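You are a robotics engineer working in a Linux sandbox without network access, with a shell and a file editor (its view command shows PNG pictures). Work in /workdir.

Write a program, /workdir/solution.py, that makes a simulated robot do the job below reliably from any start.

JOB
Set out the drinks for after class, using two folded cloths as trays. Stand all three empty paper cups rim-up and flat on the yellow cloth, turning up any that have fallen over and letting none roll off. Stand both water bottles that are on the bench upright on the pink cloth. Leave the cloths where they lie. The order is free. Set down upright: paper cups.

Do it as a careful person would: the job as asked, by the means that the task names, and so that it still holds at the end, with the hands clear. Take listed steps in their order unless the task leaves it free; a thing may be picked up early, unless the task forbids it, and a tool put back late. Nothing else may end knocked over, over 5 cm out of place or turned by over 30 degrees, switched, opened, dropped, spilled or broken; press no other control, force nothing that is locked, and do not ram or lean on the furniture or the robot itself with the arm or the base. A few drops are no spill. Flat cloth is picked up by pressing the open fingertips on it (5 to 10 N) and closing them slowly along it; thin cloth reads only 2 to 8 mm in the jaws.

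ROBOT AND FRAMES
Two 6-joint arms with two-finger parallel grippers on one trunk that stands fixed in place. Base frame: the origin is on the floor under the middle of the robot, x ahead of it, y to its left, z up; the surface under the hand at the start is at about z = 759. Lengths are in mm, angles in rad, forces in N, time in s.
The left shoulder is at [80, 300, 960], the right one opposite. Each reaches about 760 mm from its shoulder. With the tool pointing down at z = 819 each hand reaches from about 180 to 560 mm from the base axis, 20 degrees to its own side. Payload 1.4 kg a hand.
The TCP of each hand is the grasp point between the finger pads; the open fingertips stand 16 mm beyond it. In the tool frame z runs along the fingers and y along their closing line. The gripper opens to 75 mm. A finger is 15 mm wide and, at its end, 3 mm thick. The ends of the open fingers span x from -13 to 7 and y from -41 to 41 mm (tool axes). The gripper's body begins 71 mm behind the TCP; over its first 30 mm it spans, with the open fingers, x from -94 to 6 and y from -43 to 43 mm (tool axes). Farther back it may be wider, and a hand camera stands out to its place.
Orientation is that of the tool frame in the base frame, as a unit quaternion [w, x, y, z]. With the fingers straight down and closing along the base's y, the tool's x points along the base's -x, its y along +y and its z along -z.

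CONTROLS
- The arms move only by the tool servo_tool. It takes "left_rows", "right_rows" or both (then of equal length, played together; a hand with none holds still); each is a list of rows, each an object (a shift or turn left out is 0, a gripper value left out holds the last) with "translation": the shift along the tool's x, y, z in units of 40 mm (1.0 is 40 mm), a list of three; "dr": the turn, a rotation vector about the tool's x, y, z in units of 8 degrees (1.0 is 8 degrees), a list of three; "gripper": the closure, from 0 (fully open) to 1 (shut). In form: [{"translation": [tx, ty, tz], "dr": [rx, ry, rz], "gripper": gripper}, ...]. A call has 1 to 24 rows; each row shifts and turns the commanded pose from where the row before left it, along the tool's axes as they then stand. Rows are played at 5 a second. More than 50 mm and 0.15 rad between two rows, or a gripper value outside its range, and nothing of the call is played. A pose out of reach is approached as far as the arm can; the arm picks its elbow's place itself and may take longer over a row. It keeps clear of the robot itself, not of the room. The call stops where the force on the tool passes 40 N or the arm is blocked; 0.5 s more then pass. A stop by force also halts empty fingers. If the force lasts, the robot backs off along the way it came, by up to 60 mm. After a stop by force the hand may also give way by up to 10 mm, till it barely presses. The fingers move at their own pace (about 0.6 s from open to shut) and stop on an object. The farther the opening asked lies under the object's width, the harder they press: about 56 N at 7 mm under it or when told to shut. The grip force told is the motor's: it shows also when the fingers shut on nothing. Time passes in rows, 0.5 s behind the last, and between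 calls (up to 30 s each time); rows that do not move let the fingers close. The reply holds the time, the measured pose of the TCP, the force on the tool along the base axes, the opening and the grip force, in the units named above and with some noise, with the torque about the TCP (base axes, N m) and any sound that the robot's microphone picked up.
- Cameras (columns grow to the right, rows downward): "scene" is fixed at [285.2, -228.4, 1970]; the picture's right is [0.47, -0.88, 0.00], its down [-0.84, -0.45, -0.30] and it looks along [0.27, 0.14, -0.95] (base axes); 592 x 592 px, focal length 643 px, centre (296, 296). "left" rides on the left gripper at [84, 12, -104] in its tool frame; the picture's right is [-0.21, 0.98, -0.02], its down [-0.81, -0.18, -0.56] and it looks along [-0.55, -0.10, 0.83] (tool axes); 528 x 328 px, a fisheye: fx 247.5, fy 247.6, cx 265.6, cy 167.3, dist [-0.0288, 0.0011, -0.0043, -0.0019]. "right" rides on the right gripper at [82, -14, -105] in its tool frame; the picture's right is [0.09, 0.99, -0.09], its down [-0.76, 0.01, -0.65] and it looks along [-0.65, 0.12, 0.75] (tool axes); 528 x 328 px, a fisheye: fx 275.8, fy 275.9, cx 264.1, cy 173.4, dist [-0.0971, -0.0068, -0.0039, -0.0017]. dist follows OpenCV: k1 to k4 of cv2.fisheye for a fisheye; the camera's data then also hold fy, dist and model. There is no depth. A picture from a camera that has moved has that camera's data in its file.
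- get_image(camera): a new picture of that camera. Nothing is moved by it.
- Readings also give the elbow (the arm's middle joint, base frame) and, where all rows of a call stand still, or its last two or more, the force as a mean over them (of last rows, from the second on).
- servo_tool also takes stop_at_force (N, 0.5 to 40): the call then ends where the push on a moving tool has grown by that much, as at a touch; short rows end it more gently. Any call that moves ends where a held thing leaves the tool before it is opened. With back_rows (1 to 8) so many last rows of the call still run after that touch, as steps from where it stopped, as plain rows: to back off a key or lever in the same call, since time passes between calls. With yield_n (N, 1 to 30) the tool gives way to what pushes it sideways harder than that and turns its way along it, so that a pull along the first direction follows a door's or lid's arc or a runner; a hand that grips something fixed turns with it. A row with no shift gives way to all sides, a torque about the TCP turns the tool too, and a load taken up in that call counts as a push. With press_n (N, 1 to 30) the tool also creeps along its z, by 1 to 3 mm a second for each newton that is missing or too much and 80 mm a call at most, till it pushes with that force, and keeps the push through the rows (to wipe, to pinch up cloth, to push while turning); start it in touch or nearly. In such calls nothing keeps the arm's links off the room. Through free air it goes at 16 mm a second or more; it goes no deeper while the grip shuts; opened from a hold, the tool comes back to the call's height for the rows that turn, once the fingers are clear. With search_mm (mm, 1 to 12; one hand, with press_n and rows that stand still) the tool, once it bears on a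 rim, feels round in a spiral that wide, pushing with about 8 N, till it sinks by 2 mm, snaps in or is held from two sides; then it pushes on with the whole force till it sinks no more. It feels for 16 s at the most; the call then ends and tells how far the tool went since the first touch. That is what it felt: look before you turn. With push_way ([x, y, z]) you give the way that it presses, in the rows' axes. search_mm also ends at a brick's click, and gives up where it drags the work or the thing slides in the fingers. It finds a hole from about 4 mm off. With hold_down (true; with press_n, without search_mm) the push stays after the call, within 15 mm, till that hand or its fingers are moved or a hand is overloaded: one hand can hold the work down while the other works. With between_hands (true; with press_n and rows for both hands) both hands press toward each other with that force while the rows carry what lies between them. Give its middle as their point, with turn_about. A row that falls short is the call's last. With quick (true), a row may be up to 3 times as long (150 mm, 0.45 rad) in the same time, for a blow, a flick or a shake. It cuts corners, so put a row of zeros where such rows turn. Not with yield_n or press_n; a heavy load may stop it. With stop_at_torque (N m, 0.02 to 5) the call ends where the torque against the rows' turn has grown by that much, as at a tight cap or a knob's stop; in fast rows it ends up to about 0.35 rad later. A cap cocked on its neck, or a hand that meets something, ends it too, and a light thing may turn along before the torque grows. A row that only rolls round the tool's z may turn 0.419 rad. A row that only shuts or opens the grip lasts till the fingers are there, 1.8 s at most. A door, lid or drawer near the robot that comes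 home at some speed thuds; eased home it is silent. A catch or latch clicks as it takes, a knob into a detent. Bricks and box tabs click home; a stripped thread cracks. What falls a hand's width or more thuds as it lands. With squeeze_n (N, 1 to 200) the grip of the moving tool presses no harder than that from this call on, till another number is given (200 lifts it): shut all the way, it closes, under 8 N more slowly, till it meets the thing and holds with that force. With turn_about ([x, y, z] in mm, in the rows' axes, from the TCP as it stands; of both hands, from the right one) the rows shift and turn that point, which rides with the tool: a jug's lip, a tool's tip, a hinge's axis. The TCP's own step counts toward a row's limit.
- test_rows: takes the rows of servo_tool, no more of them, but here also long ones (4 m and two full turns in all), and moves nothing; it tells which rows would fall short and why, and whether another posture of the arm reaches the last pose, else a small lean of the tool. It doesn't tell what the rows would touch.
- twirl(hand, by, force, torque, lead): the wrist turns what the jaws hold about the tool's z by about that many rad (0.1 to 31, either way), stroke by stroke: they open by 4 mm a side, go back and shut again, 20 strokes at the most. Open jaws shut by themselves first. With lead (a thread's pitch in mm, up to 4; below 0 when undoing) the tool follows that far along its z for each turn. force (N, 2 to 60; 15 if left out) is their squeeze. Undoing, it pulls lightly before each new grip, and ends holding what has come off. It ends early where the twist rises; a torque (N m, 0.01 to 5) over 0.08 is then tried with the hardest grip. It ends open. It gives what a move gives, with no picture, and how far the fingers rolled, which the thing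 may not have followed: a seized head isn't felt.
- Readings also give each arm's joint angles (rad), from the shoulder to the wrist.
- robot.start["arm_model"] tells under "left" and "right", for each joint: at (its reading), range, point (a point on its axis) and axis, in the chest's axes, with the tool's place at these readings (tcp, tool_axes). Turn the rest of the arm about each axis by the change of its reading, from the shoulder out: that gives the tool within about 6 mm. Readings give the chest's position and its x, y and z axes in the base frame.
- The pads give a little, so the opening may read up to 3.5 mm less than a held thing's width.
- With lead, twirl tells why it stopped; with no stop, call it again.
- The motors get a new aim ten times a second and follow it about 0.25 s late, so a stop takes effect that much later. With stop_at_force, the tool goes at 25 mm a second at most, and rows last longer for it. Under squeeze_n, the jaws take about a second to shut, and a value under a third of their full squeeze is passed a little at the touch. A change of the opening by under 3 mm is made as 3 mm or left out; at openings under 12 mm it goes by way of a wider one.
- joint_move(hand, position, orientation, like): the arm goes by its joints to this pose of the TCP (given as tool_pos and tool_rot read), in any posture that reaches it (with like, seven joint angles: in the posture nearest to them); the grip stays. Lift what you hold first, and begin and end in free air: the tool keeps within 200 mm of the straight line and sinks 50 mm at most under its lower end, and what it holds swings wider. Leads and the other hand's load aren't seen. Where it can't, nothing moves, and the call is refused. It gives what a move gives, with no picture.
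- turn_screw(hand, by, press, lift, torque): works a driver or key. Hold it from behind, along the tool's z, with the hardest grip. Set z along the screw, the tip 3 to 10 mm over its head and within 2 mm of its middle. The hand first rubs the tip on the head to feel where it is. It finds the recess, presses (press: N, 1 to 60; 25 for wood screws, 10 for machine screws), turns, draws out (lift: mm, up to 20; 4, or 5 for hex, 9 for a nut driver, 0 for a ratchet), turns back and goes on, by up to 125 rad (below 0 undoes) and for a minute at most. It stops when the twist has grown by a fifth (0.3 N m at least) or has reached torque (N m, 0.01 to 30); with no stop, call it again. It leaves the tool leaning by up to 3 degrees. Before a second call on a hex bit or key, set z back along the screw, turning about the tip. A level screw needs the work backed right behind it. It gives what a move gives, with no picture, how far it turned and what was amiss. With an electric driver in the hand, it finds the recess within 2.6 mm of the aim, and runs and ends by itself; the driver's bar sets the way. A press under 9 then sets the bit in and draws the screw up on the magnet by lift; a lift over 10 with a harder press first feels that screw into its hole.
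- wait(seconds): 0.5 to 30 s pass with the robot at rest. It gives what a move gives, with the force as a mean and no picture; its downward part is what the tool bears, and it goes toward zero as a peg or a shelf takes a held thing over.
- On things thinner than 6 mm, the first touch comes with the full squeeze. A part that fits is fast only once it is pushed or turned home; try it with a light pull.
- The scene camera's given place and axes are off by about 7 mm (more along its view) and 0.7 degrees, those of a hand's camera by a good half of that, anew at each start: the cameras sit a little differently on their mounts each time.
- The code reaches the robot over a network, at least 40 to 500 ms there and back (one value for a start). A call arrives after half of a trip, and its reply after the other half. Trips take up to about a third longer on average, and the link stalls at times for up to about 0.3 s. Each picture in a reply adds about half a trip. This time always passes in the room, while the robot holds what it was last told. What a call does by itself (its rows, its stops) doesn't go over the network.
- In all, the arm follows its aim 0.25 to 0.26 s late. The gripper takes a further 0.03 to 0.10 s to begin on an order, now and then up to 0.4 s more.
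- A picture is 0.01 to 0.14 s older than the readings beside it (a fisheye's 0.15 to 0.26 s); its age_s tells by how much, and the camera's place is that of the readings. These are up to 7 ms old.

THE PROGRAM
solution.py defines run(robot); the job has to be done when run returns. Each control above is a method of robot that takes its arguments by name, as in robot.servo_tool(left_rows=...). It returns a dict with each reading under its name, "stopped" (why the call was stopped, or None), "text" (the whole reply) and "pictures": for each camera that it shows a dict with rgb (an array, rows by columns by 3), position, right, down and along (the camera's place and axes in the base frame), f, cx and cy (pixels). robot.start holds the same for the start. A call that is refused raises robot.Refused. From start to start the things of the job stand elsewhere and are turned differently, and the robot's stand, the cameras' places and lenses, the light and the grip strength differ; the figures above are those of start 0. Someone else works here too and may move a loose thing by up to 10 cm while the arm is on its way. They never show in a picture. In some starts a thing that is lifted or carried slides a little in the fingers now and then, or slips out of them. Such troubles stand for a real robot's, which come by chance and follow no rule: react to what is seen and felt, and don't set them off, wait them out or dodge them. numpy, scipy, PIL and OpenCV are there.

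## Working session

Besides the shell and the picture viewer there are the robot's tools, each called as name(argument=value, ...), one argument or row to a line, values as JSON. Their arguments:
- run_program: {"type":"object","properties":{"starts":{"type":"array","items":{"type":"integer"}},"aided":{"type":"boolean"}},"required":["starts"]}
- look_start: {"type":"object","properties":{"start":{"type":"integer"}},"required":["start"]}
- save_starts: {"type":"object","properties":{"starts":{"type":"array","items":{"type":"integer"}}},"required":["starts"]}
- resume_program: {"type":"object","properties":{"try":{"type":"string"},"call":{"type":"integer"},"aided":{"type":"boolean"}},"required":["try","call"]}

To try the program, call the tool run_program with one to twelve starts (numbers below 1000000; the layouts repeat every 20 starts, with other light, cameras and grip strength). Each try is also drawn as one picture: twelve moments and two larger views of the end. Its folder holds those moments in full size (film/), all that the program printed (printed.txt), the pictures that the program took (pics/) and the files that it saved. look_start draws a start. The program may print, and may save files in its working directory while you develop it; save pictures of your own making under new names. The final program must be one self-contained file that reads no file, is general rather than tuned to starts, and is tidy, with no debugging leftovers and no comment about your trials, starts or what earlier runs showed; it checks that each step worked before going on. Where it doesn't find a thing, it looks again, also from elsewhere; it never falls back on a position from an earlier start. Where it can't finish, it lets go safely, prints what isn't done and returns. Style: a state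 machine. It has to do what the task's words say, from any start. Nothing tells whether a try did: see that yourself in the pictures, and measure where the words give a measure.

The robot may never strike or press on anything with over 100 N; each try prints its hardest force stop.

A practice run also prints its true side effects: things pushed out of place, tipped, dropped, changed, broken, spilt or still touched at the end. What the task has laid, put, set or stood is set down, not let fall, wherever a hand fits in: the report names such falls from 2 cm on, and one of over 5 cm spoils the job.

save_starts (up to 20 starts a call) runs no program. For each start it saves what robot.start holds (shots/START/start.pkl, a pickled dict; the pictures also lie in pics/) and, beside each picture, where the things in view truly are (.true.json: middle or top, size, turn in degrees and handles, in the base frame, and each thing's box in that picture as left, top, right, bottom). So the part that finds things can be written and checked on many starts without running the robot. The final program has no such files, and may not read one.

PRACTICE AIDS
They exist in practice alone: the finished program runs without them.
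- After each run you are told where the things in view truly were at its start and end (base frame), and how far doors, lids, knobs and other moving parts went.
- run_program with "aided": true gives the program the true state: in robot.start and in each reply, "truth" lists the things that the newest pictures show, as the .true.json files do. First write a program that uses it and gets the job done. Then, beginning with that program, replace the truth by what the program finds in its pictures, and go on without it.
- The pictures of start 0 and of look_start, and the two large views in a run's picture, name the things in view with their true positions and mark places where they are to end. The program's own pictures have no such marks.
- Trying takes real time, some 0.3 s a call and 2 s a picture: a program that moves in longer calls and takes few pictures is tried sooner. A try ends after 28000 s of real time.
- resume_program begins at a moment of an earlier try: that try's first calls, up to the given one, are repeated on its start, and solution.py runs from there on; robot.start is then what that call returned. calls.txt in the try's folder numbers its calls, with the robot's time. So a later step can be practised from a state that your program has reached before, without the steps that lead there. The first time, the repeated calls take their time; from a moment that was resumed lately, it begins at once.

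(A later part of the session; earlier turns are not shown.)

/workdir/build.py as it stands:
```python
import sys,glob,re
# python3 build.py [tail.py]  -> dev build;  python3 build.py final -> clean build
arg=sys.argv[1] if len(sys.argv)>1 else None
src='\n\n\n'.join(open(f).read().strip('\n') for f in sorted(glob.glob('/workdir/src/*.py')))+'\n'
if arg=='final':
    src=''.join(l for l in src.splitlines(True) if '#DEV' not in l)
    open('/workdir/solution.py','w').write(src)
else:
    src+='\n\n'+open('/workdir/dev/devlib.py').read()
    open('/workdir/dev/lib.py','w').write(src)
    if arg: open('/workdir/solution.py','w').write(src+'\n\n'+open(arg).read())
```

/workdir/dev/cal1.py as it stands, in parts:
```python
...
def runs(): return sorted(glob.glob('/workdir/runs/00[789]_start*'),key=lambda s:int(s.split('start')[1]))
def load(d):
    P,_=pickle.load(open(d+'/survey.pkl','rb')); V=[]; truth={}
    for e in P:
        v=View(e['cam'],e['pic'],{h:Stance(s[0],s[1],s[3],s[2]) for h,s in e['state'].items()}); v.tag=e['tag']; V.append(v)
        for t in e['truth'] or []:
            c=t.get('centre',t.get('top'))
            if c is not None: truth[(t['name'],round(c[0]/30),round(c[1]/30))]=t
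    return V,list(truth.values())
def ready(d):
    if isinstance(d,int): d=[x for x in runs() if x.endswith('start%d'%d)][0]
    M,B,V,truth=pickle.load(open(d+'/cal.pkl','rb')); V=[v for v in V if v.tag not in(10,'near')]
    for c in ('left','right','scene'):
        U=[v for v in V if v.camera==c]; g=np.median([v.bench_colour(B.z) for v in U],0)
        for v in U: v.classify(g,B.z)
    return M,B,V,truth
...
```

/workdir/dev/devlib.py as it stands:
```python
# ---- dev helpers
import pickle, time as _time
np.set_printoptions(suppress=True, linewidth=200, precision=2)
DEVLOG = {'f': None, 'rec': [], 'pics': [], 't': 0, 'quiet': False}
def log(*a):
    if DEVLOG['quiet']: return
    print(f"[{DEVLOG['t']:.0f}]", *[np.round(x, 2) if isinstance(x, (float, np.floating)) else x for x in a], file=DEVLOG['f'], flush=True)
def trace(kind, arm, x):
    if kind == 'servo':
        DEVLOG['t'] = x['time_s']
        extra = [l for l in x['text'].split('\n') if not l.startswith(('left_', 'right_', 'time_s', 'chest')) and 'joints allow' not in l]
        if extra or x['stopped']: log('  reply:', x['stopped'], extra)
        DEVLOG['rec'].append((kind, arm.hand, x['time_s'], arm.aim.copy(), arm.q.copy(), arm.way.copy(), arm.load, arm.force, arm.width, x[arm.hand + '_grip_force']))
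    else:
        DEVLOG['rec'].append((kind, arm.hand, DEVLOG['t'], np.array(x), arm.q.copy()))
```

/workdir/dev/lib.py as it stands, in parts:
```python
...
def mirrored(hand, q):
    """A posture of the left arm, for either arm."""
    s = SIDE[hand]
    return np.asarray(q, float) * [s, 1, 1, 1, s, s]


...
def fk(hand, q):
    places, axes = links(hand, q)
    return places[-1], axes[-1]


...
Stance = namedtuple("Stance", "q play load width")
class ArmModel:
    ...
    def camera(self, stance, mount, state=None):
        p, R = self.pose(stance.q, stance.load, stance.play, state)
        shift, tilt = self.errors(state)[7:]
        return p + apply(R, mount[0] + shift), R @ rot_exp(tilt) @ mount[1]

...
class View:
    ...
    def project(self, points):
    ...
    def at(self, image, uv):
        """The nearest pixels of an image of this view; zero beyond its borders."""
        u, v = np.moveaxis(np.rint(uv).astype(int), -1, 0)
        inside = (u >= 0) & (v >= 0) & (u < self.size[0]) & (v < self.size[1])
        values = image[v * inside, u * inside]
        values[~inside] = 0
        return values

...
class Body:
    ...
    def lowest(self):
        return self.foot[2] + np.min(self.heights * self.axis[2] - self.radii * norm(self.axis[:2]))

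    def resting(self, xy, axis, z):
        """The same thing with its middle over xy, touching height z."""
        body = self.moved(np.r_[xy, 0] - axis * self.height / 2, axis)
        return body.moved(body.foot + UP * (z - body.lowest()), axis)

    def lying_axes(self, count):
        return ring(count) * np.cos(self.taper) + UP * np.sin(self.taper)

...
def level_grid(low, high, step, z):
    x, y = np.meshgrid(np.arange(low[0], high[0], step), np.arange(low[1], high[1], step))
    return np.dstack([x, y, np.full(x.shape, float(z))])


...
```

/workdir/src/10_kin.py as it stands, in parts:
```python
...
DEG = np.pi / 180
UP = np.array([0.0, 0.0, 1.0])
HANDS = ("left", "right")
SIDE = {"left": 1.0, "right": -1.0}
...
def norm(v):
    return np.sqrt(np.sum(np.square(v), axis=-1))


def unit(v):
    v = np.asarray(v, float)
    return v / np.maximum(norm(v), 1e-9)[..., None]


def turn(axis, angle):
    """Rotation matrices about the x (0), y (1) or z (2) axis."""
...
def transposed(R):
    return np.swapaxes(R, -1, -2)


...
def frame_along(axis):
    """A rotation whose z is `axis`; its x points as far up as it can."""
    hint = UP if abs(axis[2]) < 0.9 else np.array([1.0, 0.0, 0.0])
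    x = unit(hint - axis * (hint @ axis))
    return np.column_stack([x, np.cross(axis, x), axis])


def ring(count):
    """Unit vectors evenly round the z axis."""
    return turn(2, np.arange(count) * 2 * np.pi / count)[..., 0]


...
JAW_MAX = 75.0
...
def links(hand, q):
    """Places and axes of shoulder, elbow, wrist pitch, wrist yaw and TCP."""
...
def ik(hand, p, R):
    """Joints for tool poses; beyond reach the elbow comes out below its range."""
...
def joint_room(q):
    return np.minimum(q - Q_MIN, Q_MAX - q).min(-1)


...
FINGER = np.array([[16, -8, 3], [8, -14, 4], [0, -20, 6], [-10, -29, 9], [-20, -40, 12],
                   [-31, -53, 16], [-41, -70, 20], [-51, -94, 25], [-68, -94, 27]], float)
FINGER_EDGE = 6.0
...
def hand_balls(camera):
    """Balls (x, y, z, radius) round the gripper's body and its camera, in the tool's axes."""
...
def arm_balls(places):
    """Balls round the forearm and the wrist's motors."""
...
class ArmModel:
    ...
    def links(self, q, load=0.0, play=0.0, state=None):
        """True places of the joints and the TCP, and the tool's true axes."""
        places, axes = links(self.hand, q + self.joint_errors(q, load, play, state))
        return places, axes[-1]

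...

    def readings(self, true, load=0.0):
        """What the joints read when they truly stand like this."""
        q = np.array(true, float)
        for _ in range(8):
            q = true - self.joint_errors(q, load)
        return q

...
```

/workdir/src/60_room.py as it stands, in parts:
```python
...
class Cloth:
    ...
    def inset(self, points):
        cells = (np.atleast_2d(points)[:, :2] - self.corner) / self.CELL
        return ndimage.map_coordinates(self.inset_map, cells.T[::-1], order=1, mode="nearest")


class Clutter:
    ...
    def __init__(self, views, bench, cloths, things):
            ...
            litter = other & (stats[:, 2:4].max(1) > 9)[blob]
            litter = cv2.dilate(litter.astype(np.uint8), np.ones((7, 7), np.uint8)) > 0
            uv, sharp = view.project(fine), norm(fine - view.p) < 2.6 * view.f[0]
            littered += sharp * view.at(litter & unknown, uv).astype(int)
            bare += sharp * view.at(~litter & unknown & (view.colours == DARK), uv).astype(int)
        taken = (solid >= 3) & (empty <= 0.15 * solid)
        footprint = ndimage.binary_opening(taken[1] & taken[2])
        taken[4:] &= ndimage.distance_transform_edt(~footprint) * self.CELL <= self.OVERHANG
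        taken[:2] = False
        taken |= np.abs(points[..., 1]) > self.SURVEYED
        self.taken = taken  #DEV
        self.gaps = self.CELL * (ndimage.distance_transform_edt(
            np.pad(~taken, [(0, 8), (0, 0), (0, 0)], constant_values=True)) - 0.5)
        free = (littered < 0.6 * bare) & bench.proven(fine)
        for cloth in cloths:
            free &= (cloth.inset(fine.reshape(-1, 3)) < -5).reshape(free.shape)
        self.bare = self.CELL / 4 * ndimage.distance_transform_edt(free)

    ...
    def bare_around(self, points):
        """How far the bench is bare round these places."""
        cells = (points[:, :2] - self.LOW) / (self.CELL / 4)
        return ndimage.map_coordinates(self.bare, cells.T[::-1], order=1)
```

View /workdir/my/a.png

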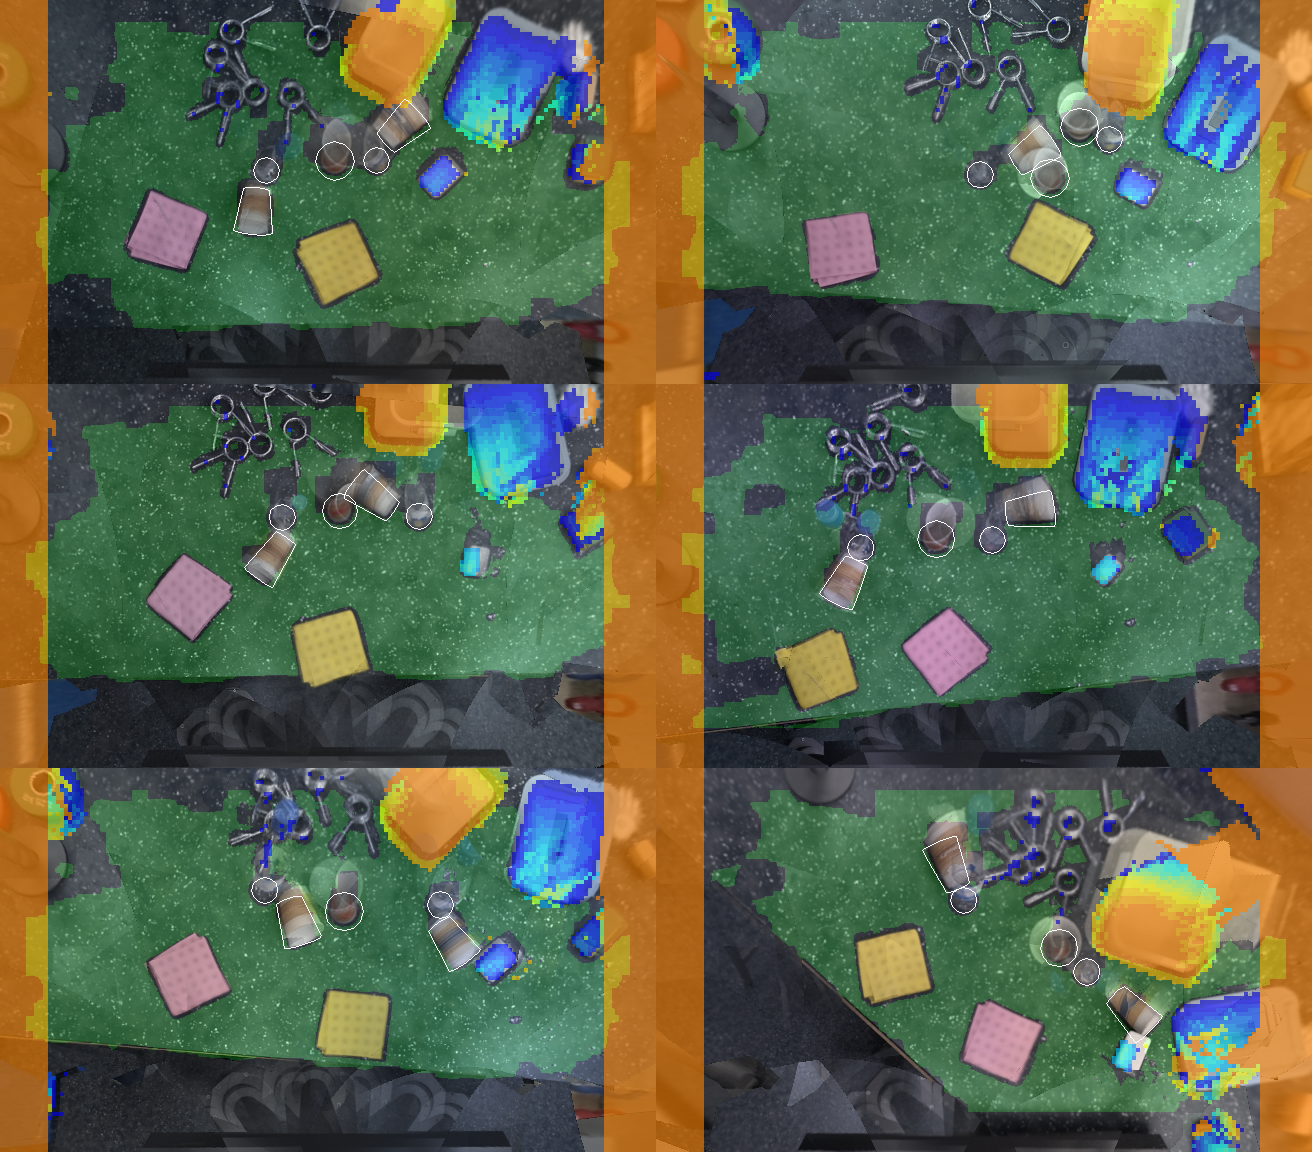

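```bash
cd /workdir && python3 - <<'E'
s=open('/workdir/src/60_room.py').read()
s=s.replace('''        taken[:2] = False
''','''        parts, _ = ndimage.label(taken, np.ones((3, 3, 3)))
        taken &= np.isin(parts, parts[:3][taken[:3]])
        taken[:2] = False
''')
s+='''

class Room:
    """What stays put, and how near an arm comes to it and to the loose things."""

    def __init__(self, models, clutter, cloths):
        self.models, self.clutter, self.cloths = models, clutter, cloths
        self.z = clutter.bench.z

    def ground(self, points):
        """The height of what lies under these places."""
        heights = np.full(len(points), self.z)
        for cloth in self.cloths.values():
            heights[cloth.inset(points) > 0] = cloth.z
        return heights

    def balls(self, hand, q, width):
        """Balls round the arm at true joint angles, least margins included; the arm's come last."""
        places, axes = links(hand, q)
        fingers = [[x, side * (width + thick) / 2, z, thick / 2 + 3]
                   for z, edge, thick in FINGER[:-1] for side in (-1, 1)
                   for x in np.linspace(FINGER_EDGE - thick / 3, edge + thick / 3, 2 + int(-edge / 19))]
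        tool = np.vstack([fingers, hand_balls(self.models[hand].mount[0]) + [0, 0, 0, 5]])
        centres, radii = arm_balls(places)
        return (np.concatenate([places[-1][..., None, :] + tool[:, :3] @ transposed(axes[-1]),
                                centres], -2), np.r_[tool[:, 3], radii + 8])

    def distance(self, hand, points):
        """From the clutter, the cloths, the trunk and the other arm at its rest."""
        x, y, z = np.moveaxis(points, -1, 0)
        gaps = [self.clutter.distance(points), np.maximum(x - 190, SIDE[hand] * y - 100),
                np.maximum(x - 400, SIDE[hand] * y + 220)]
        for cloth in self.cloths.values():
            gaps.append(np.maximum(z - cloth.z, -cloth.inset(points.reshape(-1, 3)).reshape(z.shape)))
        return np.min(gaps, 0)
'''
open('/workdir/src/60_room.py','w').write(s)
E
cat > src/70_plan.py <<'E'
# ---------------------------------------------------------------- planning

# A grip in a thing's axes: the tool's pose, the way out of it, the jaws' openings
# for taking and for letting go, the squeeze, the greatest tilt that it bears, its cost.
Grip = namedtuple("Grip", "name p R out opening release squeeze tilt cost")
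Hold = namedtuple("Hold", "hand grip frame")
Transfer = namedtuple("Transfer", "thing goal pick place")

LIFT = 32.0


def pad_points():
    """Points all over the front part of a finger's pad."""
    z = np.arange(16, -40, -1.0)
    x = np.linspace(FINGER_EDGE, np.interp(-z, -FINGER[:, 0], FINGER[:, 1]), 20)
    return np.stack([x, 0 * x, z + 0 * x], -1).reshape(-1, 3)


def cup_grips(cup):
    """Pinches of the rim, and grips across the foot for a cup whose rim can't be got at."""
    grips, pad = [], pad_points()
    wall = turn(1, cup.taper)
    for flip, lean in itertools.product((-1, 1), (-46, -32, -16, 0, 16, 32, 46)):
        R = turn(2, flip * np.pi / 2) @ turn(1, np.pi + (lean - 22) * DEG)
        along, high = (pad @ R.T)[:, 1:].T
        for depth in range(25, 10, -1):
            inside = along[high < high.min() + depth]
            if np.ptp(inside) < 38:
                break
        bow = np.ptp(inside) ** 2 / (8 * cup.size[2])
        p = [-bow / 2, -(inside.min() + inside.max()) / 2, -high.min() - depth]
        grips.append(Grip("rim", [cup.size[2], 0, cup.height] + wall @ p, wall @ R,
                          wall[:, 2] * (depth + 24), 28, 19, 20, np.pi, 0.3 * (lean / 46) ** 2))
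    for lean in (-70, -45, -20, 0, 20, 40, 60):
        R = turn(1, (lean - 22) * DEG + np.pi / 2) if lean < 0 else turn(1, (lean - 112) * DEG)
        spots = pad @ R.T
        deep = np.sign(spots[:, 0].mean()) * spots[:, 0]
        level = np.abs(deep - deep.min() - 14) < 1
        p = [-spots[level, 0].mean(), 0, 13 - spots[level, 2].max()]
        for out in (-UP, unit([np.sign(spots[:, 0].mean()), 0, -0.35])):
            grips.append(Grip("foot", np.array(p), R, 45 * out, JAW_MAX, JAW_MAX, 6, np.pi, 0.6))
    return grips


def bottle_grips(bottle):
    """Grips of the cap, and of the body for a bottle that lies."""
    grips = []
    for name, share, leans, opening, squeeze, tilt, cost in (
            ("cap", 0.965, (-15, 0, 15, 30, 45, 60, 72), 56, 200, 0.5, 0.0),
            ("body", 0.52, (50, 65, 80), JAW_MAX, 25, np.pi, 1.0)):
        for lean in leans:
            R = turn(1, np.pi - lean * DEG)
            grips.append(Grip(name, share * bottle.height * UP + R @ [8, 0, 2], R,
                              45 * unit(0.6 * UP * (name == "cap") - R[:, 2]), opening, opening,
                              squeeze, tilt, cost + 0.2 * ((lean - 25) / 45) ** 2))
    return grips


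def tool_pose(thing, frame, grip):
    """The tool's pose in a grip, `frame` being the thing's axes."""
    return thing.foot + frame @ grip.p, frame @ grip.R


def crowding(gap):
    return np.where(gap < 0, np.inf, 0.6 * np.exp(-np.maximum(gap, 0) / 9))


class Site:
    """A thing at a place, with every hold by which a hand can take or leave it there."""

    SPINS = turn(2, np.arange(24) * np.pi / 12)

    def __init__(self, thing, grips, room, cost=0.0, vacant=True):
        self.thing, self.grips, self.vacant, self.gaps = thing, grips, vacant, {}
        frames = frame_along(thing.axis) @ self.SPINS
        parts = []
        for h, hand in enumerate(HANDS):
            p, R = map(np.array, zip(*[tool_pose(thing, frames, grip) for grip in grips]))
            out = np.array([frames @ grip.out for grip in grips])
            q = ik(hand, np.stack([p, p + out, p + LIFT * UP], 2), R[:, :, None])
            for g, grip in enumerate(grips):
                spins = np.flatnonzero((joint_room(q[g]).min(1) > -0.1) & (q[g, ..., 2].min(1) > 0.3)
                                       & (thing.tilt <= grip.tilt))
                if not len(spins):
                    continue
                read = room.models[hand].readings(q[g, spins], rounds=2)
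                slack = joint_room(read).min(1)
                centres, radii = room.balls(hand, q[g, spins], grip.opening)
                gaps = np.minimum(room.distance(hand, centres), centres[..., 2] - room.z) - radii
                own = (thing.distance(centres[:, :2]) - radii)[..., radii > 16]
                costs = (cost + grip.cost + crowding(gaps.min((1, 2))) + crowding(120 * slack)
                         + crowding(10 * own.min((1, 2)))
                         + 0.3 * np.clip(1.0 - read[:, 0, 2], 0, 1) + 0.03 * norm(read[:, 0, 4:]))
                keep = np.isfinite(costs)
                parts.append((np.full(keep.sum(), h * len(grips) + g), frames[spins[keep]],
                              costs[keep], centres[keep].astype(np.float32)))
                self.radii = radii
        self.keys, self.frames, self.costs, self.centres = (
            map(np.concatenate, zip(*parts)) if parts else np.zeros((4, 0), int))

    def costs_among(self, things):
        """The cost of each hold while these other things are there."""
        costs = self.costs
        for other in things if len(costs) else ():
            if other not in self.gaps:
                gaps = (other.distance(self.centres) - self.radii).min((1, 2))
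                self.gaps[other] = crowding(gaps) + self.hindrance(other)
            costs = costs + self.gaps[other]
        return costs

    def hindrance(self, other):
        """What it costs that the other thing stands in this one's place, or hangs over it."""
        shell = self.thing.shell(8, 24)
        if self.vacant:
            return np.inf if other.distance(shell).min() < 0.5 else 0.0
        overlap = -other.distance(shell + np.arange(0, 130, 20)[:, None, None] * UP).min()
        return 8.0 if overlap > 25 or other.lowest() > self.thing.lowest() + 25 > 21 - overlap + self.thing.lowest() else 0.04 * max(overlap, 0)

    def best_by_grip(self, things):
        best = np.full(2 * len(self.grips), np.inf)
        np.minimum.at(best, self.keys, self.costs_among(things))
        return best

    def hold(self, key, things):
        best = np.argmin(np.where(self.keys == key, self.costs_among(things), np.inf))
        return Hold(HANDS[key // len(self.grips)], self.grips[key % len(self.grips)],
                    self.frames[best])


def stands_on(thing, cloth):
    """Whether a thing stands flat on a cloth, its foot hardly over the edge."""
    return (thing.tilt < 4 * DEG and abs(thing.lowest() - cloth.z) < 10
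            and cloth.inset(thing.foot)[0] > 0.7 * thing.radii[0])


def arrangements(model, cloth, fixed):
    """Sets of places on the cloth for the things that are to join the fixed ones, the best first."""
    foot, wide = model.radii[0], 2 * model.radii.max()
    taken = np.reshape([thing.foot[:2] for thing in fixed], (-1, 2))

    def margins(x):
        places = np.vstack([x.reshape(-1, 2), taken])
        gaps = [norm(a - b) - wide for i, a in enumerate(x.reshape(-1, 2)) for b in places[i + 1:]]
        return cloth.inset(x.reshape(-1, 2)) - foot, np.array(gaps)

    def strain(x):
        edges, gaps = margins(x)
        return np.logaddexp(0, np.r_[-edges / 5, (8 - gaps) / 5])

    found = []
    for angle in np.arange(12) * np.pi / 6 / model.COUNT if len(fixed) < model.COUNT else ():
        start = list(cloth.middle[:2] + 55 * (ring(model.COUNT) @ turn(2, angle))[:, :2])
        for place in taken:
            start.pop(np.argmin(norm(start - place)))
        fit = least_squares(strain, np.ravel(start), diff_step=1e-3, x_scale=5.0, max_nfev=40)
        edges, gaps = margins(fit.x)
        if edges.min() > -0.22 * foot and gaps.min() > 2:
            found.append((fit.cost, fit.x.reshape(-1, 2)))
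    distinct = []
    for cost, places in sorted(found, key=lambda entry: entry[0]):
        if all(norm(places[:, None] - other).min(1).max() > 22 for _, other in distinct):
            distinct.append((cost, places))
    return [(0.3 * cost, [model.resting(xy, UP, cloth.z) for xy in places])
            for cost, places in distinct[:4]] if len(fixed) < model.COUNT else [(0.0, [])]


class Planner:
    """Finds the order, the hands, the grips and the stops on the way."""

    LEFT_OUT = 30.0

    def __init__(self, room, things):
        self.room, self.things = room, things
        self.grips, self.stops, self.layouts, self.settled = {}, {}, {}, []
        for kind in {type(thing) for thing in things}:
            alike = [thing for thing in things if type(thing) is kind]
            cloth = room.cloths[kind.CLOTH]
            standing = [thing for thing in alike if stands_on(thing, cloth)]
            layouts, fixed = [], ()
            for fixed in (part for n in range(len(standing), -1, -1)
                          for part in itertools.combinations(standing, n)):
                layouts = arrangements(alike[0], cloth, fixed)
                if layouts:
                    break
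            self.settled += fixed
            self.grips[kind] = cup_grips(alike[0]) if kind is Cup else bottle_grips(alike[0])
            self.layouts[kind] = [(cost, [Site(slot, self.grips[kind], room) for slot in slots])
                                  for cost, slots in layouts] or [(0.0, [])]
            self.stops[kind] = []
        self.starts = [Site(thing, self.grips[type(thing)], room, vacant=False)
                       for thing in things if thing not in self.settled]

    def add_stops(self, model, axes, count, apart):
        """Places on the bare bench between the arms where a thing may be left on its way."""
        spots = level_grid((330, -260), (680, 300), 15.0, self.room.z).reshape(-1, 3)
        need = model.radii[0] + 22 if axes[0] @ UP > 0.9 else 0.5 * model.height + 35
        bare = self.room.clutter.bare_around(spots) - need
        free = np.min([thing.distance(spots + 50 * UP) for thing in self.things], 0) - need
        merit = np.minimum(bare, 15) + np.minimum(free, 30) - 0.25 * norm(spots[:, :2] - [460, 0])
        merit[bare < 0] = -np.inf
        while count and np.isfinite(merit.max()):
            spot, count = spots[np.argmax(merit)], count - 1
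            merit[norm(spots - spot) < apart] = -np.inf
            self.stops[type(model)] += [
                Site(model.resting(spot[:2], axis, self.room.z), self.grips[type(model)], self.room)
                for axis in axes]

    def routes(self, start, goals, others):
        """For each goal: the cost of getting there, and the first transfer's site and grip."""
        sites = goals + self.stops[type(start.thing)]
        holds = np.array([site.best_by_grip(others) for site in sites])
        first = 1 + start.best_by_grip(others) + holds
        cost, via = first.min(1), np.arange(len(sites))
        hops = 1 + (holds[len(goals):, None] + holds).min(2)
        for _ in range(2 if len(hops) else 0):
            onward = cost[len(goals):, None] + hops
            better = onward.min(0) < cost
            via = np.where(better, via[len(goals) + onward.argmin(0)], via)
            cost = np.minimum(cost, onward.min(0))
        return [(cost[k], sites[via[k]], first[via[k]].argmin()) for k in range(len(goals))]

    def search(self, starts, slots, placed, memo):
        """The least cost of bringing the things at `starts` to `slots`, and the first step."""
        if (starts, slots) not in memo:
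            best = self.LEFT_OUT * len(starts), None
            for start in starts:
                rest = tuple(site for site in starts if site is not start)
                others = placed + [site.thing for site in rest]
                goals = [slot for slot in slots if type(slot.thing) is type(start.thing)]
                for goal, (cost, site, key) in zip(goals, goals and self.routes(start, goals, others)):
                    if cost < best[0]:
                        cost += self.search(rest, tuple(slot for slot in slots if slot is not goal),
                                            placed + [goal.thing], memo)[0]
                        if cost < best[0]:
                            best = cost, (start, site, key, others)
            memo[starts, slots] = best
        return memo[starts, slots]

    def cheapest(self):
        """Tries the arrangements on one cloth after the other."""
        chosen = {kind: layouts[0] for kind, layouts in self.layouts.items()}
        best = np.inf, None
        for kind in sorted(chosen, key=lambda kind: -kind.COUNT):
            for layout in self.layouts[kind]:
                trial = {**chosen, kind: layout}
                slots = tuple(slot for _, slots in trial.values() for slot in slots)
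                cost, step = self.search(tuple(self.starts), slots, self.settled, {})
                cost += sum(cost for cost, _ in trial.values())
                if cost < best[0]:
                    best, chosen = (cost, step), trial
        return best

    def next_transfer(self):
        for model in {type(site.thing): site.thing for site in self.starts}.values():
            self.add_stops(model, [UP], 9, 65)
        cost, step = self.cheapest()
        fallen = [site.thing for site in self.starts
                  if type(site.thing) is Cup and site.thing.tilt > 1]
        if cost > self.LEFT_OUT and fallen:
            self.add_stops(fallen[0], fallen[0].lying_axes(8), 4, 110)
            cost, step = self.cheapest()
        self.cost = cost  #DEV
        if step is None:
            return None
        start, site, key, others = step
        return Transfer(start.thing, site.thing, start.hold(key, others), site.hold(key, others))
E
sed -i 's/def readings(self, true, load=0.0):/def readings(self, true, load=0.0, rounds=8):/; s/        for _ in range(8):\r\?$/        for _ in range(rounds):/' src/10_kin.py
cat > dev/plan1.py <<'E'
import sys; sys.path.insert(0,'/workdir/dev')
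from cal1 import *
def world(s):
    d=[x for x in runs() if x.endswith('start%d'%s)][0]
    M,B,C,K,things=pickle.load(open(d+'/world.pkl','rb')); return Room(M,K,C),things
if __name__=='__main__':
  for s in map(int,sys.argv[1:]):
    room,things=world(s); t0=time.time(); out=[]
    for k in range(12):
        P=Planner(room,things)
        if not P.starts: break
        t=P.next_transfer()
        if k==0: c0=P.cost; t1=time.time()-t0
        if t is None: out.append('STUCK %s'%[(x.thing.middle.round(),x.thing.axis.round(2),len(x.keys)) for x in P.starts]); break
        out.append('%s%s:%s.%s>%s'%(t.thing.NAME[0],'L' if t.thing.tilt>.5 else '',t.pick.hand[0],t.pick.grip.name,'goal' if t.goal.lowest()>room.z+5 else '(%d,%d%s)'%(*t.goal.middle[:2],'L' if t.goal.tilt>1 else '')))
        things=[t.goal if x is t.thing else x for x in things]
    print(s,'%.1f %.1fs %.1fs'%(c0,t1,time.time()-t0),' '.join(out),flush=True)
E
python3 build.py && (python3 dev/plan1.py 0 1 2 3 4 5 6 7 8 9 > /tmp/a.txt 2>&1 & python3 dev/plan1.py 10 11 12 13 14 15 16 17 19 38 >/tmp/b.txt 2>&1; wait; cat /tmp/a.txt /tmp/b.txt)
```

```text
0 9.7 4.6s 15.5s b:l.cap>goal b:r.cap>goal cL:r.foot>(420,-170L) cL:l.rim>goal c:r.rim>goal c:r.rim>goal
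1 6.9 2.2s 5.6s cL:l.rim>goal c:l.rim>goal cL:l.rim>goal b:r.cap>goal b:l.cap>goal
2 13.5 3.3s 12.8s c:l.rim>goal b:r.cap>goal cL:r.foot>(375,190L) b:l.cap>goal cL:l.rim>goal cL:l.foot>(375,190L) cL:l.rim>goal
3 10.4 3.7s 14.1s b:l.cap>goal cL:l.foot>(525,175L) b:r.cap>(570,-80) b:l.cap>goal cL:r.rim>goal cL:r.rim>goal c:r.rim>goal
4 36.3 4.1s 17.6s b:l.cap>goal b:r.cap>(555,-5) b:l.cap>goal cL:l.rim>goal c:r.rim>goal STUCK [(array([ 739., -184.,  807.]), array([ 0.67, -0.73,  0.14]), 0)]
5 9.9 4.1s 17.0s b:r.cap>(465,-5) c:r.rim>goal b:l.cap>goal c:r.rim>goal b:l.cap>goal cL:r.foot>(495,145L) cL:l.rim>goal
6 7.3 1.9s 5.7s cL:l.rim>goal c:l.rim>goal b:r.cap>goal b:l.cap>goal c:l.rim>goal
7 10.4 3.8s 15.4s b:l.cap>goal b:r.cap>(495,70) c:r.rim>goal b:l.cap>goal cL:l.foot>(435,145L) cL:r.rim>goal c:r.rim>goal
8 36.8 3.5s 13.4s cL:l.rim>goal b:l.cap>goal b:r.cap>(555,40) b:l.cap>goal c:r.rim>goal STUCK [(array([ 776., -114.,  796.]), array([0.58, 0.8 , 0.11]), 0)]
9 35.1 4.1s 13.7s b:l.cap>goal cL:l.rim>goal c:l.rim>goal b:r.cap>goal STUCK [(array([ 743., -114.,  792.]), array([ 0.12, -0.98,  0.13]), 0)]
10 7.8 2.2s 6.4s b:l.cap>goal cL:r.rim>goal c:l.rim>goal cL:l.rim>goal b:r.cap>goal
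11 7.9 2.3s 7.6s cL:l.rim>goal b:l.cap>goal c:l.rim>goal cL:r.rim>(570,175) c:l.rim>goal b:r.cap>goal
12 12.4 4.2s 18.7s c:l.rim>goal b:r.cap>(555,-35) b:l.cap>goal cL:r.foot>(570,-65L) cL:l.rim>goal b:l.cap>goal cL:l.foot>(570,-65L) cL:r.rim>goal
13 7.7 2.1s 8.0s b:r.cap>(585,-80) b:l.cap>goal cL:l.rim>goal b:l.cap>goal c:l.rim>goal c:l.rim>goal
14 7.6 2.2s 9.4s b:r.cap>(525,-110) b:l.cap>goal b:l.cap>goal c:l.rim>goal c:r.rim>goal c:r.rim>goal
15 10.5 3.6s 11.1s cL:l.rim>goal b:l.cap>goal b:l.cap>goal cL:r.foot>(360,-230L) cL:r.rim>goal c:r.rim>goal
16 11.2 2.7s 11.8s b:r.cap>(375,55) b:l.cap>goal cL:r.foot>(480,-260L) cL:l.rim>goal c:r.rim>goal cL:l.rim>goal b:l.cap>goal
17 6.8 2.2s 5.2s c:l.rim>goal cL:l.rim>goal cL:l.rim>goal b:l.cap>goal b:l.cap>goal
19 8.6 2.0s 6.7s b:l.cap>goal cL:r.rim>goal b:r.cap>(465,85) b:l.cap>goal cL:l.rim>goal c:r.rim>goal
38 64.4 2.2s 5.7s c:l.rim>goal b:r.cap>goal b:l.cap>goal STUCK [(array([ 449., -370.,  800.]), array([-0.71, -0.69,  0.12]), 1), (array([816.,  89., 801.]), array([0.92, 0.39, 0.12]), 0)]
```

```bash
cd /workdir && cat > dev/plan2.py <<'E'
import sys; sys.path.insert(0,'/workdir/dev')
from plan1 import *
for s,xy in ((4,(739,-184)),(8,(776,-114)),(9,(743,-114)),(38,(449,-370)),(38,(816,89))):
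    room,things=world(s); thing=min(things,key=lambda t:norm(t.middle[:2]-xy)); grips=cup_grips(thing); res=[]
    frames=frame_along(thing.axis)@turn(2,np.arange(72)*5*DEG)
    for hand in HANDS:
        for g,grip in enumerate(grips):
            p,R=tool_pose(thing,frames,grip); out=frames@grip.out
            q=ik(hand,np.stack([p,p+out,p+LIFT*UP],1),R[:,None])
            short=norm(fk(hand,q)[0]-np.stack([p,p+out,p+LIFT*UP],1))
            read=room.models[hand].readings(q,rounds=2); slack=joint_room(read)
            c,r=room.balls(hand,q,grip.opening); a=(room.distance(hand,c)-r); b=(c[...,2]-room.z-r); own=(thing.distance(c[:,:2])-r)[...,r>16]
            for k in range(72):
                res.append((min(slack[k].min()*50-short[k].max(),a[k].min(),b[k].min(),own[k].min()),hand,g,grip.name,k*5,'slack',slack[k],'short',short[k].round(),'clut',a[k].min(1).round(),a[k].min(0).argmin()-len(r),'bench',b[k].min(1).round(),b[k].min(0).argmin()-len(r),own[k].min().round(),q[k,0]))
    print(s,thing.foot,thing.axis)
    for name in('rim','foot'):
        for e in sorted([e for e in res if e[3]==name],key=lambda e:-e[0])[:3]: print('  %.0f'%e[0],*e[1:])
for g in grips: print(g.name,g.p,g.R[:,2],g.out)
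E
python3 dev/plan2.py
```

```text
4 [ 703.62 -145.14  799.54] [ 0.67 -0.73  0.14]
  -111 right 0 rim 5 slack [-0.19 -0.2  -0.19] short [ 75. 101.  72.] clut [-14. -23. -17.] -26 bench [47. 59. 75.] -11 40.0 [-0.13  1.71  0.24 -0.31  1.25  1.23]
  -113 right 0 rim 0 slack [-0.18 -0.19 -0.18] short [ 77. 104.  75.] clut [-18. -22. -26.] -4 bench [53. 63. 81.] -20 40.0 [-0.12  1.66  0.24 -0.03  1.22  1.04]
  -117 right 0 rim 10 slack [-0.2  -0.21 -0.2 ] short [ 81. 107.  76.] clut [-15. -27. -10.] -26 bench [41. 51. 68.] -11 43.0 [-0.14  1.76  0.24 -0.63  1.27  1.45]
  2 right 19 foot 200 slack [0.09 0.37 0.04] short [0. 0. 0.] clut [28. 36. 31.] -11 bench [ 2. 40. 34.] -84 34.0 [ 0.35  1.28  0.71  0.42 -0.65  1.04]
  -0 right 19 foot 205 slack [0.36 0.59 0.33] short [0. 0. 0.] clut [28. 33. 29.] -11 bench [-0. 36. 32.] -84 34.0 [ 0.34  1.2   0.93  0.22 -0.61  1.05]
  -2 right 25 foot 25 slack [-0.04 -0.03 -0.04] short [0. 0. 0.] clut [31. 51. 48.] -25 bench [-1. 35. 31.] -81 25.0 [ 0.35  1.28  0.76  0.53 -0.24 -2.  ]
8 [ 741.42 -161.42  789.02] [0.58 0.8  0.11]
  -143 left 7 rim 355 slack [-0.22 -0.22 -0.22] short [121. 132. 116.] clut [34. 42. 60.] -11 bench [46. 54. 72.] -11 109.0 [-0.29  1.74  0.24 -0.4  -0.72 -1.32]
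  -144 left 7 rim 0 slack [-0.22 -0.22 -0.22] short [122. 133. 118.] clut [43. 50. 67.] -11 bench [52. 60. 78.] -18 109.0 [-0.29  1.71  0.24 -0.27 -0.71 -1.29]
  -144 left 7 rim 350 slack [-0.22 -0.22 -0.22] short [123. 133. 117.] clut [26. 34. 51.] -11 bench [38. 46. 63.] -11 110.0 [-0.29  1.77  0.24 -0.54 -0.73 -1.36]
  0 right 19 foot 160 slack [0.15 0.54 0.08] short [0. 0. 0.] clut [39. 24. 39.] -11 bench [ 0. 38. 32.] -82 36.0 [ 0.15  1.43  0.47  0.39  0.36 -0.74]
  -3 right 19 foot 155 slack [0.39 0.69 0.37] short [0. 0. 0.] clut [40. 26. 40.] -11 bench [-3. 34. 29.] -82 36.0 [ 0.17  1.33  0.72  0.2   0.3  -0.78]
  -5 right 18 foot 160 slack [0.15 0.64 0.08] short [0. 0. 0.] clut [39.  1. 39.] -11 bench [ 0. -5. 32.] -82 36.0 [ 0.15  1.43  0.47  0.39  0.36 -0.74]
9 [735.92 -58.84 784.35] [ 0.12 -0.98  0.13]
  -8 right 7 rim 125 slack [ 0.06 -0.16  0.02] short [0. 0. 0.] clut [1. 1. 3.] -27 bench [-7. -5. 25.] -83 21.0 [0.05 1.52 0.38 0.63 0.32 1.56]
  -10 right 7 rim 130 slack [0.05 0.02 0.06] short [0. 0. 0.] clut [ 1. -0.  2.] -16 bench [-10.  -8.  22.] -83 21.0 [0.04 1.4  0.68 0.37 0.33 1.55]
  -12 right 7 rim 135 slack [0.2  0.17 0.23] short [0. 0. 0.] clut [  0. -10.   0.] -16 bench [-12. -11.  20.] -83 21.0 [0.04 1.37 0.82 0.18 0.35 1.54]
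  -11 right 21 foot 50 slack [-0.04  0.41 -0.04] short [0. 0. 0.] clut [72. 54. 70.] -10 bench [-11.  14.  21.] -82 13.0 [ 0.37  1.43  0.59  0.25  0.11 -1.51]
  -12 right 21 foot 55 slack [0.2  0.49 0.22] short [0. 0. 0.] clut [71. 51. 67.] -10 bench [-12.  10.  20.] -82 13.0 [ 0.37  1.36  0.8   0.03  0.1  -1.53]
  -13 right 23 foot 55 slack [-0.17  0.29 -0.17] short [2. 0. 1.] clut [58. 51. 61.] -10 bench [-13.   9.  19.] -81 26.0 [ 0.47  1.64  0.24  0.33 -0.32 -1.47]
38 [ 492.04 -328.69  792.78] [-0.71 -0.69  0.12]
  -13 right 0 rim 340 slack [0.08 0.04 0.08] short [0. 0. 0.] clut [-13. -13.  -9.] -27 bench [60. 68. 92.] -84 21.0 [-0.43  0.45  2.83 -1.3   0.    1.48]
  -16 right 0 rim 345 slack [-0.04 -0.01  0.04] short [0. 0. 0.] clut [-16. -13.  -7.] -20 bench [58. 67. 90.] -20 21.0 [-0.42  0.56  2.86 -1.53 -0.01  1.45]
  -17 right 0 rim 350 slack [-0.27 -0.25 -0.04] short [0. 0. 0.] clut [-17. -13.  -8.] -20 bench [53. 61. 85.] -20 21.0 [-0.42  0.7   2.88 -1.76 -0.01  1.42]
  4 right 21 foot 15 slack [1.05 1.   1.03] short [0. 0. 0.] clut [14. 12.  6.] -11 bench [ 4. 43. 36.] -82 10.0 [-0.01  0.58  1.86  0.34  0.01 -0.85]
  1 right 21 foot 10 slack [1.03 0.88 0.92] short [0. 0. 0.] clut [6. 1. 5.] -33 bench [ 7. 47. 39.] -82 10.0 [-0.03  0.62  1.77  0.45  0.08 -0.84]
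  1 right 21 foot 20 slack [0.97 1.05 1.01] short [0. 0. 0.] clut [21. 15.  3.] -11 bench [ 1. 39. 33.] -82 10.0 [ 0.02  0.55  1.94  0.23 -0.05 -0.86]
38 [761.37  65.53 794.02] [0.92 0.39 0.12]
  -291 left 7 rim 355 slack [-0.38 -0.11 -0.38] short [240. 272. 237.] clut [52. 58. 74.] -18 bench [64. 70. 85.] -18 101.0 [-0.02  1.69  0.24 -0.24 -1.53 -1.21]
  -316 left 7 rim 0 slack [-0.08 -0.08 -0.08] short [269. 312. 269.] clut [38. 42. 59.] -18 bench [49. 53. 70.] -18 110.0 [-0.03  1.6   0.24  0.74 -1.47 -0.35]
  -321 left 0 rim 180 slack [-0.38 -0.34 -0.38] short [270. 302. 262.] clut [ 2.  6. 22.] -18 bench [13. 18. 33.] -18 94.0 [-0.02  1.82  0.24 -0.45 -1.53 -1.53]
  -9 left 19 foot 135 slack [0.18 0.7  0.21] short [0. 0. 0.] clut [32. 26. 32.] -32 bench [-9. 19. 23.] -82 35.0 [-0.29  1.51  0.5   0.02  0.05 -0.93]
  -10 left 19 foot 130 slack [0.31 0.77 0.35] short [0. 0. 0.] clut [33. 23. 33.] -31 bench [-10.  15.  22.] -82 35.0 [-0.28  1.47  0.63 -0.13  0.01 -0.98]
  -11 left 19 foot 125 slack [0.39 0.82 0.43] short [0. 0. 0.] clut [33. 22. 33.] -31 bench [-11.  11.  21.] -82 35.0 [-0.26  1.47  0.71 -0.25 -0.04 -1.03]
rim [ 42.67  -0.55 118.16] [-0.04 -0.93 -0.37] [ 4.17  0.   36.76]
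rim [ 42.1   -0.63 112.89] [-0.07 -0.81 -0.58] [ 5.07  0.   44.71]
rim [ 42.47   1.1  110.88] [-0.09 -0.62 -0.78] [ 5.52  0.   48.69]
rim [ 42.74   4.62 111.63] [-0.1  -0.37 -0.92] [ 5.52  0.   48.69]
rim [ 42.45   8.47 111.12] [-0.11 -0.1  -0.99] [ 5.52  0.   48.69]
rim [ 42.39   9.74 115.76] [-0.11  0.17 -0.98] [ 5.07  0.   44.71]
rim [ 43.42   6.21 124.43] [-0.1   0.41 -0.91] [ 4.17  0.   36.76]
rim [ 42.67   0.55 118.16] [-0.04  0.93 -0.37] [ 4.17  0.   36.76]
rim [ 42.1    0.63 112.89] [-0.07  0.81 -0.58] [ 5.07  0.   44.71]
rim [ 42.47  -1.1  110.88] [-0.09  0.62 -0.78] [ 5.52  0.   48.69]
rim [ 42.74  -4.62 111.63] [-0.1   0.37 -0.92] [ 5.52  0.   48.69]
rim [ 42.45  -8.47 111.12] [-0.11  0.1  -0.99] [ 5.52  0.   48.69]
rim [ 42.39  -9.74 115.76] [-0.11 -0.17 -0.98] [ 5.07  0.   44.71]
rim [ 43.42  -6.21 124.43] [-0.1  -0.41 -0.91] [ 4.17  0.   36.76]
foot [ 6.66  0.   -2.79] [-0.03  0.    1.  ] [ -0.  -0. -45.]
foot [ 6.66  0.   -2.79] [-0.03  0.    1.  ] [-42.47   0.   -14.87]
foot [ 2.24  0.   -4.23] [0.39 0.   0.92] [ -0.  -0. -45.]
foot [ 2.24  0.   -4.23] [0.39 0.   0.92] [-42.47   0.   -14.87]
foot [-1.87  0.   -3.32] [0.74 0.   0.67] [ -0.  -0. -45.]
foot [-1.87  0.   -3.32] [0.74 0.   0.67] [-42.47   0.   -14.87]
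foot [3.   0.   7.44] [-0.93  0.   -0.37] [ -0.  -0. -45.]
foot [3.   0.   7.44] [-0.93  0.   -0.37] [ 42.47   0.   -14.87]
foot [2.24 0.   7.04] [-1.    0.   -0.03] [ -0.  -0. -45.]
foot [2.24 0.   7.04] [-1.    0.   -0.03] [ 42.47   0.   -14.87]
foot [3.65 0.   5.44] [-0.95  0.    0.31] [ -0.  -0. -45.]
foot [3.65 0.   5.44] [-0.95  0.    0.31] [ 42.47   0.   -14.87]
foot [3.51 0.   2.12] [-0.79  0.    0.62] [ -0.  -0. -45.]
foot [3.51 0.   2.12] [-0.79  0.    0.62] [ 42.47   0.   -14.87]
```

```bash
cd /workdir && python3 - <<'E'
s=open('/workdir/src/70_plan.py').read()
a=s.index('def cup_grips'); b=s.index('def bottle_grips')
s=s[:a]+'''def cup_grips(cup):
    """Pinches of the rim, and grips across the foot for a cup whose rim can't be got at."""
    grips, pad = [], pad_points()
    wall = turn(1, cup.taper)
    for flip, lean in itertools.product((-1, 1), (-50, -42, -30, -15, 0, 15, 30, 42, 50)):
        R = turn(2, flip * np.pi / 2) @ turn(1, np.pi + lean * DEG - SLANT)
        along, high = (pad @ R.T)[:, 1:].T
        for depth in range(25, 9, -1):
            inside = along[high < high.min() + depth]
            if np.ptp(inside) < 38:
                break
        bow = np.ptp(inside) ** 2 / (8 * cup.size[2])
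        p = [-bow / 2, -(inside.min() + inside.max()) / 2, -high.min() - depth]
        out = -wall @ R @ POINTING * (depth + 22) / np.cos(lean * DEG)
        grips.append(Grip("rim", [cup.size[2], 0, cup.height] + wall @ p, wall @ R, out,
                          24, 18, 20, np.pi, 0.5 * abs(lean / 50) ** 3))
    for lean in (-110, -90, -70, -55, -40, -20, 20, 40, 55, 70, 90, 110):
        R = turn(1, lean * DEG - SLANT)
        for out in (UP, R @ POINTING) if abs(lean) > 45 else (R @ POINTING,):
            grips.append(Grip("foot", 7 * UP - R @ [-4, 0, 7], R, -45 * out,
                              JAW_MAX, JAW_MAX, 6, np.pi, 0.5))
    return grips


'''+s[b:]
s=s.replace('''LIFT = 32.0
''','''LIFT = 32.0
SLANT = 22 * DEG                     # between the tool's z and the way the fingers point
POINTING = turn(1, SLANT)[:, 2]
''')
s=s.replace('''    SPINS = turn(2, np.arange(24) * np.pi / 12)

''','').replace("frames = frame_along(thing.axis) @ self.SPINS","frames = frame_along(thing.axis) @ turn(2, np.arange(0, 360, 15 if vacant else 5) * DEG)")
s=s.replace("centres[..., 2] - room.z) - radii","centres[..., 2] - room.z + 2) - radii")
open('/workdir/src/70_plan.py','w').write(s)
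E
cat > dev/watch.py <<'E'
import sys; sys.path.insert(0,'/workdir/dev')
from plan1 import *
M,B,V,truth=ready(0); room,things=world(0); rs=np.random.RandomState(0)
P=np.vstack([level_grid((300,-420),(840,500),30,z).reshape(-1,3) for z in (770,870,970)])
for hand in HANDS:
    v=[v for v in V if v.camera==hand][3]; res=[]
    Q=rs.uniform([-.3,-.6,1.2,0,-1.3,-1.9],[1.2,.4,2.4,1.4,1.3,1.9],(30000,6)); Q=mirrored(hand,Q)
    c,r=room.balls(hand,Q,75); ok=((c[...,0]+r).max(1)<440)&((SIDE[hand]*c[...,1]-r).min(1)>235)&((c[...,2]-r).min(1)>1020)&((SIDE[hand]*c[...,1]+r).max(1)<620)
    for q in Q[ok][:2500]:
        v.p,v.R=M[hand].camera(Stance(q,0,0,75),v.mount); w=v.at(v.clear,v.project(P))
        res.append((w.mean(),mirrored(hand,q),v.p,fk(hand,q)[0]))
    for e in sorted(res,key=lambda e:-e[0])[:6]: print(hand,*e)
E
python3 build.py && python3 dev/watch.py && (python3 dev/plan1.py 0 2 3 4 5 8 9 > /tmp/a.txt 2>&1 & python3 dev/plan1.py 7 12 15 16 38 >/tmp/b.txt 2>&1; wait; cat /tmp/a.txt /tmp/b.txt)
```

```text
left 0.9151732377538829 [ 0.71  0.04  1.41  0.99 -0.51  1.03] [ 287.58  564.89 1127.38] [ 395.68  524.85 1116.71]
left 0.9127837514934289 [ 0.78 -0.11  1.33  1.25 -0.43  0.93] [ 205.58  523.73 1177.55] [ 319.98  504.65 1160.44]
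left 0.9002389486260454 [ 0.84 -0.06  1.94  0.98 -1.25 -1.78] [ 329.29  425.23 1217.79] [ 380.38  398.9  1125.44]
left 0.8936678614097969 [ 0.31 -0.12  1.57  1.3  -0.68  0.54] [ 250.94  369.03 1112.47] [ 346.41  300.61 1094.31]
left 0.8835125448028673 [ 0.78  0.04  1.59  1.01 -0.98  1.  ] [ 294.14  522.5  1060.21] [ 392.52  465.48 1085.41]
left 0.8715651135005974 [ 0.62  0.06  1.25  1.33 -0.76  0.85] [ 284.77  478.22 1137.8 ] [ 386.92  419.93 1139.72]
right 0.8930704898446834 [ 0.7   0.06  1.49  1.23 -0.85  1.18] [ 281.17 -527.66 1083.63] [ 382.37 -444.16 1082.34]
right 0.8912783751493429 [ 0.77 -0.05  1.39  1.09 -0.59  0.91] [ 239.94 -545.07 1153.1 ] [ 366.68 -506.01 1145.02]
right 0.8733572281959379 [ 0.6  -0.05  1.48  1.28 -0.64  0.67] [ 231.13 -457.39 1122.3 ] [ 352.7  -407.33 1100.19]
right 0.8643966547192353 [ 0.63  0.02  1.66  1.38 -0.98  1.13] [ 254.84 -459.42 1047.63] [ 349.19 -367.94 1054.69]
right 0.8578255675029869 [ 0.69 -0.04  1.43  0.85 -0.4   1.07] [ 272.73 -580.36 1178.42] [ 398.37 -543.66 1162.21]
right 0.8554360812425329 [ 0.58 -0.11  1.73  0.85 -0.33  0.87] [ 255.97 -519.18 1097.46] [ 378.58 -483.49 1063.29]
0 9.3 6.0s 20.8s b:l.cap>goal b:r.cap>goal cL:r.foot>(420,-170L) cL:l.rim>goal c:r.rim>goal c:r.rim>goal
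2 11.3 4.2s 18.3s c:l.rim>goal b:r.cap>goal cL:r.foot>(375,190L) b:l.cap>goal cL:l.rim>goal cL:l.foot>(375,190L) cL:l.rim>goal
3 10.0 4.8s 19.7s b:l.cap>goal cL:l.foot>(525,175L) b:r.cap>(570,-80) b:l.cap>goal cL:r.rim>goal cL:r.rim>goal c:r.rim>goal
4 10.7 5.4s 25.9s b:r.cap>(555,-5) b:l.cap>goal c:r.rim>goal cL:l.rim>goal b:l.cap>goal cL:r.foot>(525,-170L) cL:l.rim>goal
5 9.4 5.6s 27.3s b:r.cap>(465,-5) b:l.cap>goal c:r.rim>goal c:r.rim>goal b:l.cap>goal cL:l.foot>(435,40L) cL:r.rim>goal
8 11.3 5.2s 20.2s c:r.rim>goal cL:l.rim>goal b:l.cap>goal b:r.cap>(555,40) b:l.cap>goal cL:r.foot>(600,-5L) cL:l.rim>goal
9 35.0 5.6s 19.8s b:l.cap>goal cL:l.rim>goal c:l.rim>goal b:r.cap>goal STUCK [(array([ 743., -114.,  792.]), array([ 0.12, -0.98,  0.13]), 0)]
7 8.5 3.1s 12.8s b:l.cap>goal b:r.cap>(495,70) b:l.cap>goal c:r.rim>goal c:r.rim>goal cL:r.rim>goal
12 11.7 5.3s 25.0s c:l.rim>goal b:l.cap>goal cL:l.foot>(555,175L) b:r.cap>(555,-35) b:l.cap>goal cL:r.rim>goal cL:r.foot>(570,-65L) cL:l.rim>goal
15 9.4 4.5s 15.8s b:l.cap>goal c:r.rim>goal cL:r.foot>(360,-230L) cL:r.rim>goal cL:l.rim>goal b:l.cap>goal
16 9.8 4.2s 18.3s b:r.cap>(375,55) b:l.cap>goal c:r.rim>goal cL:r.foot>(480,-260L) cL:r.rim>goal cL:l.rim>goal b:l.cap>goal
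38 38.7 3.4s 13.6s cL:r.foot>(585,-20L) cL:l.rim>goal b:r.cap>goal b:l.cap>goal c:r.rim>goal STUCK [(array([816.,  89., 801.]), array([0.92, 0.39, 0.12]), 0)]
```

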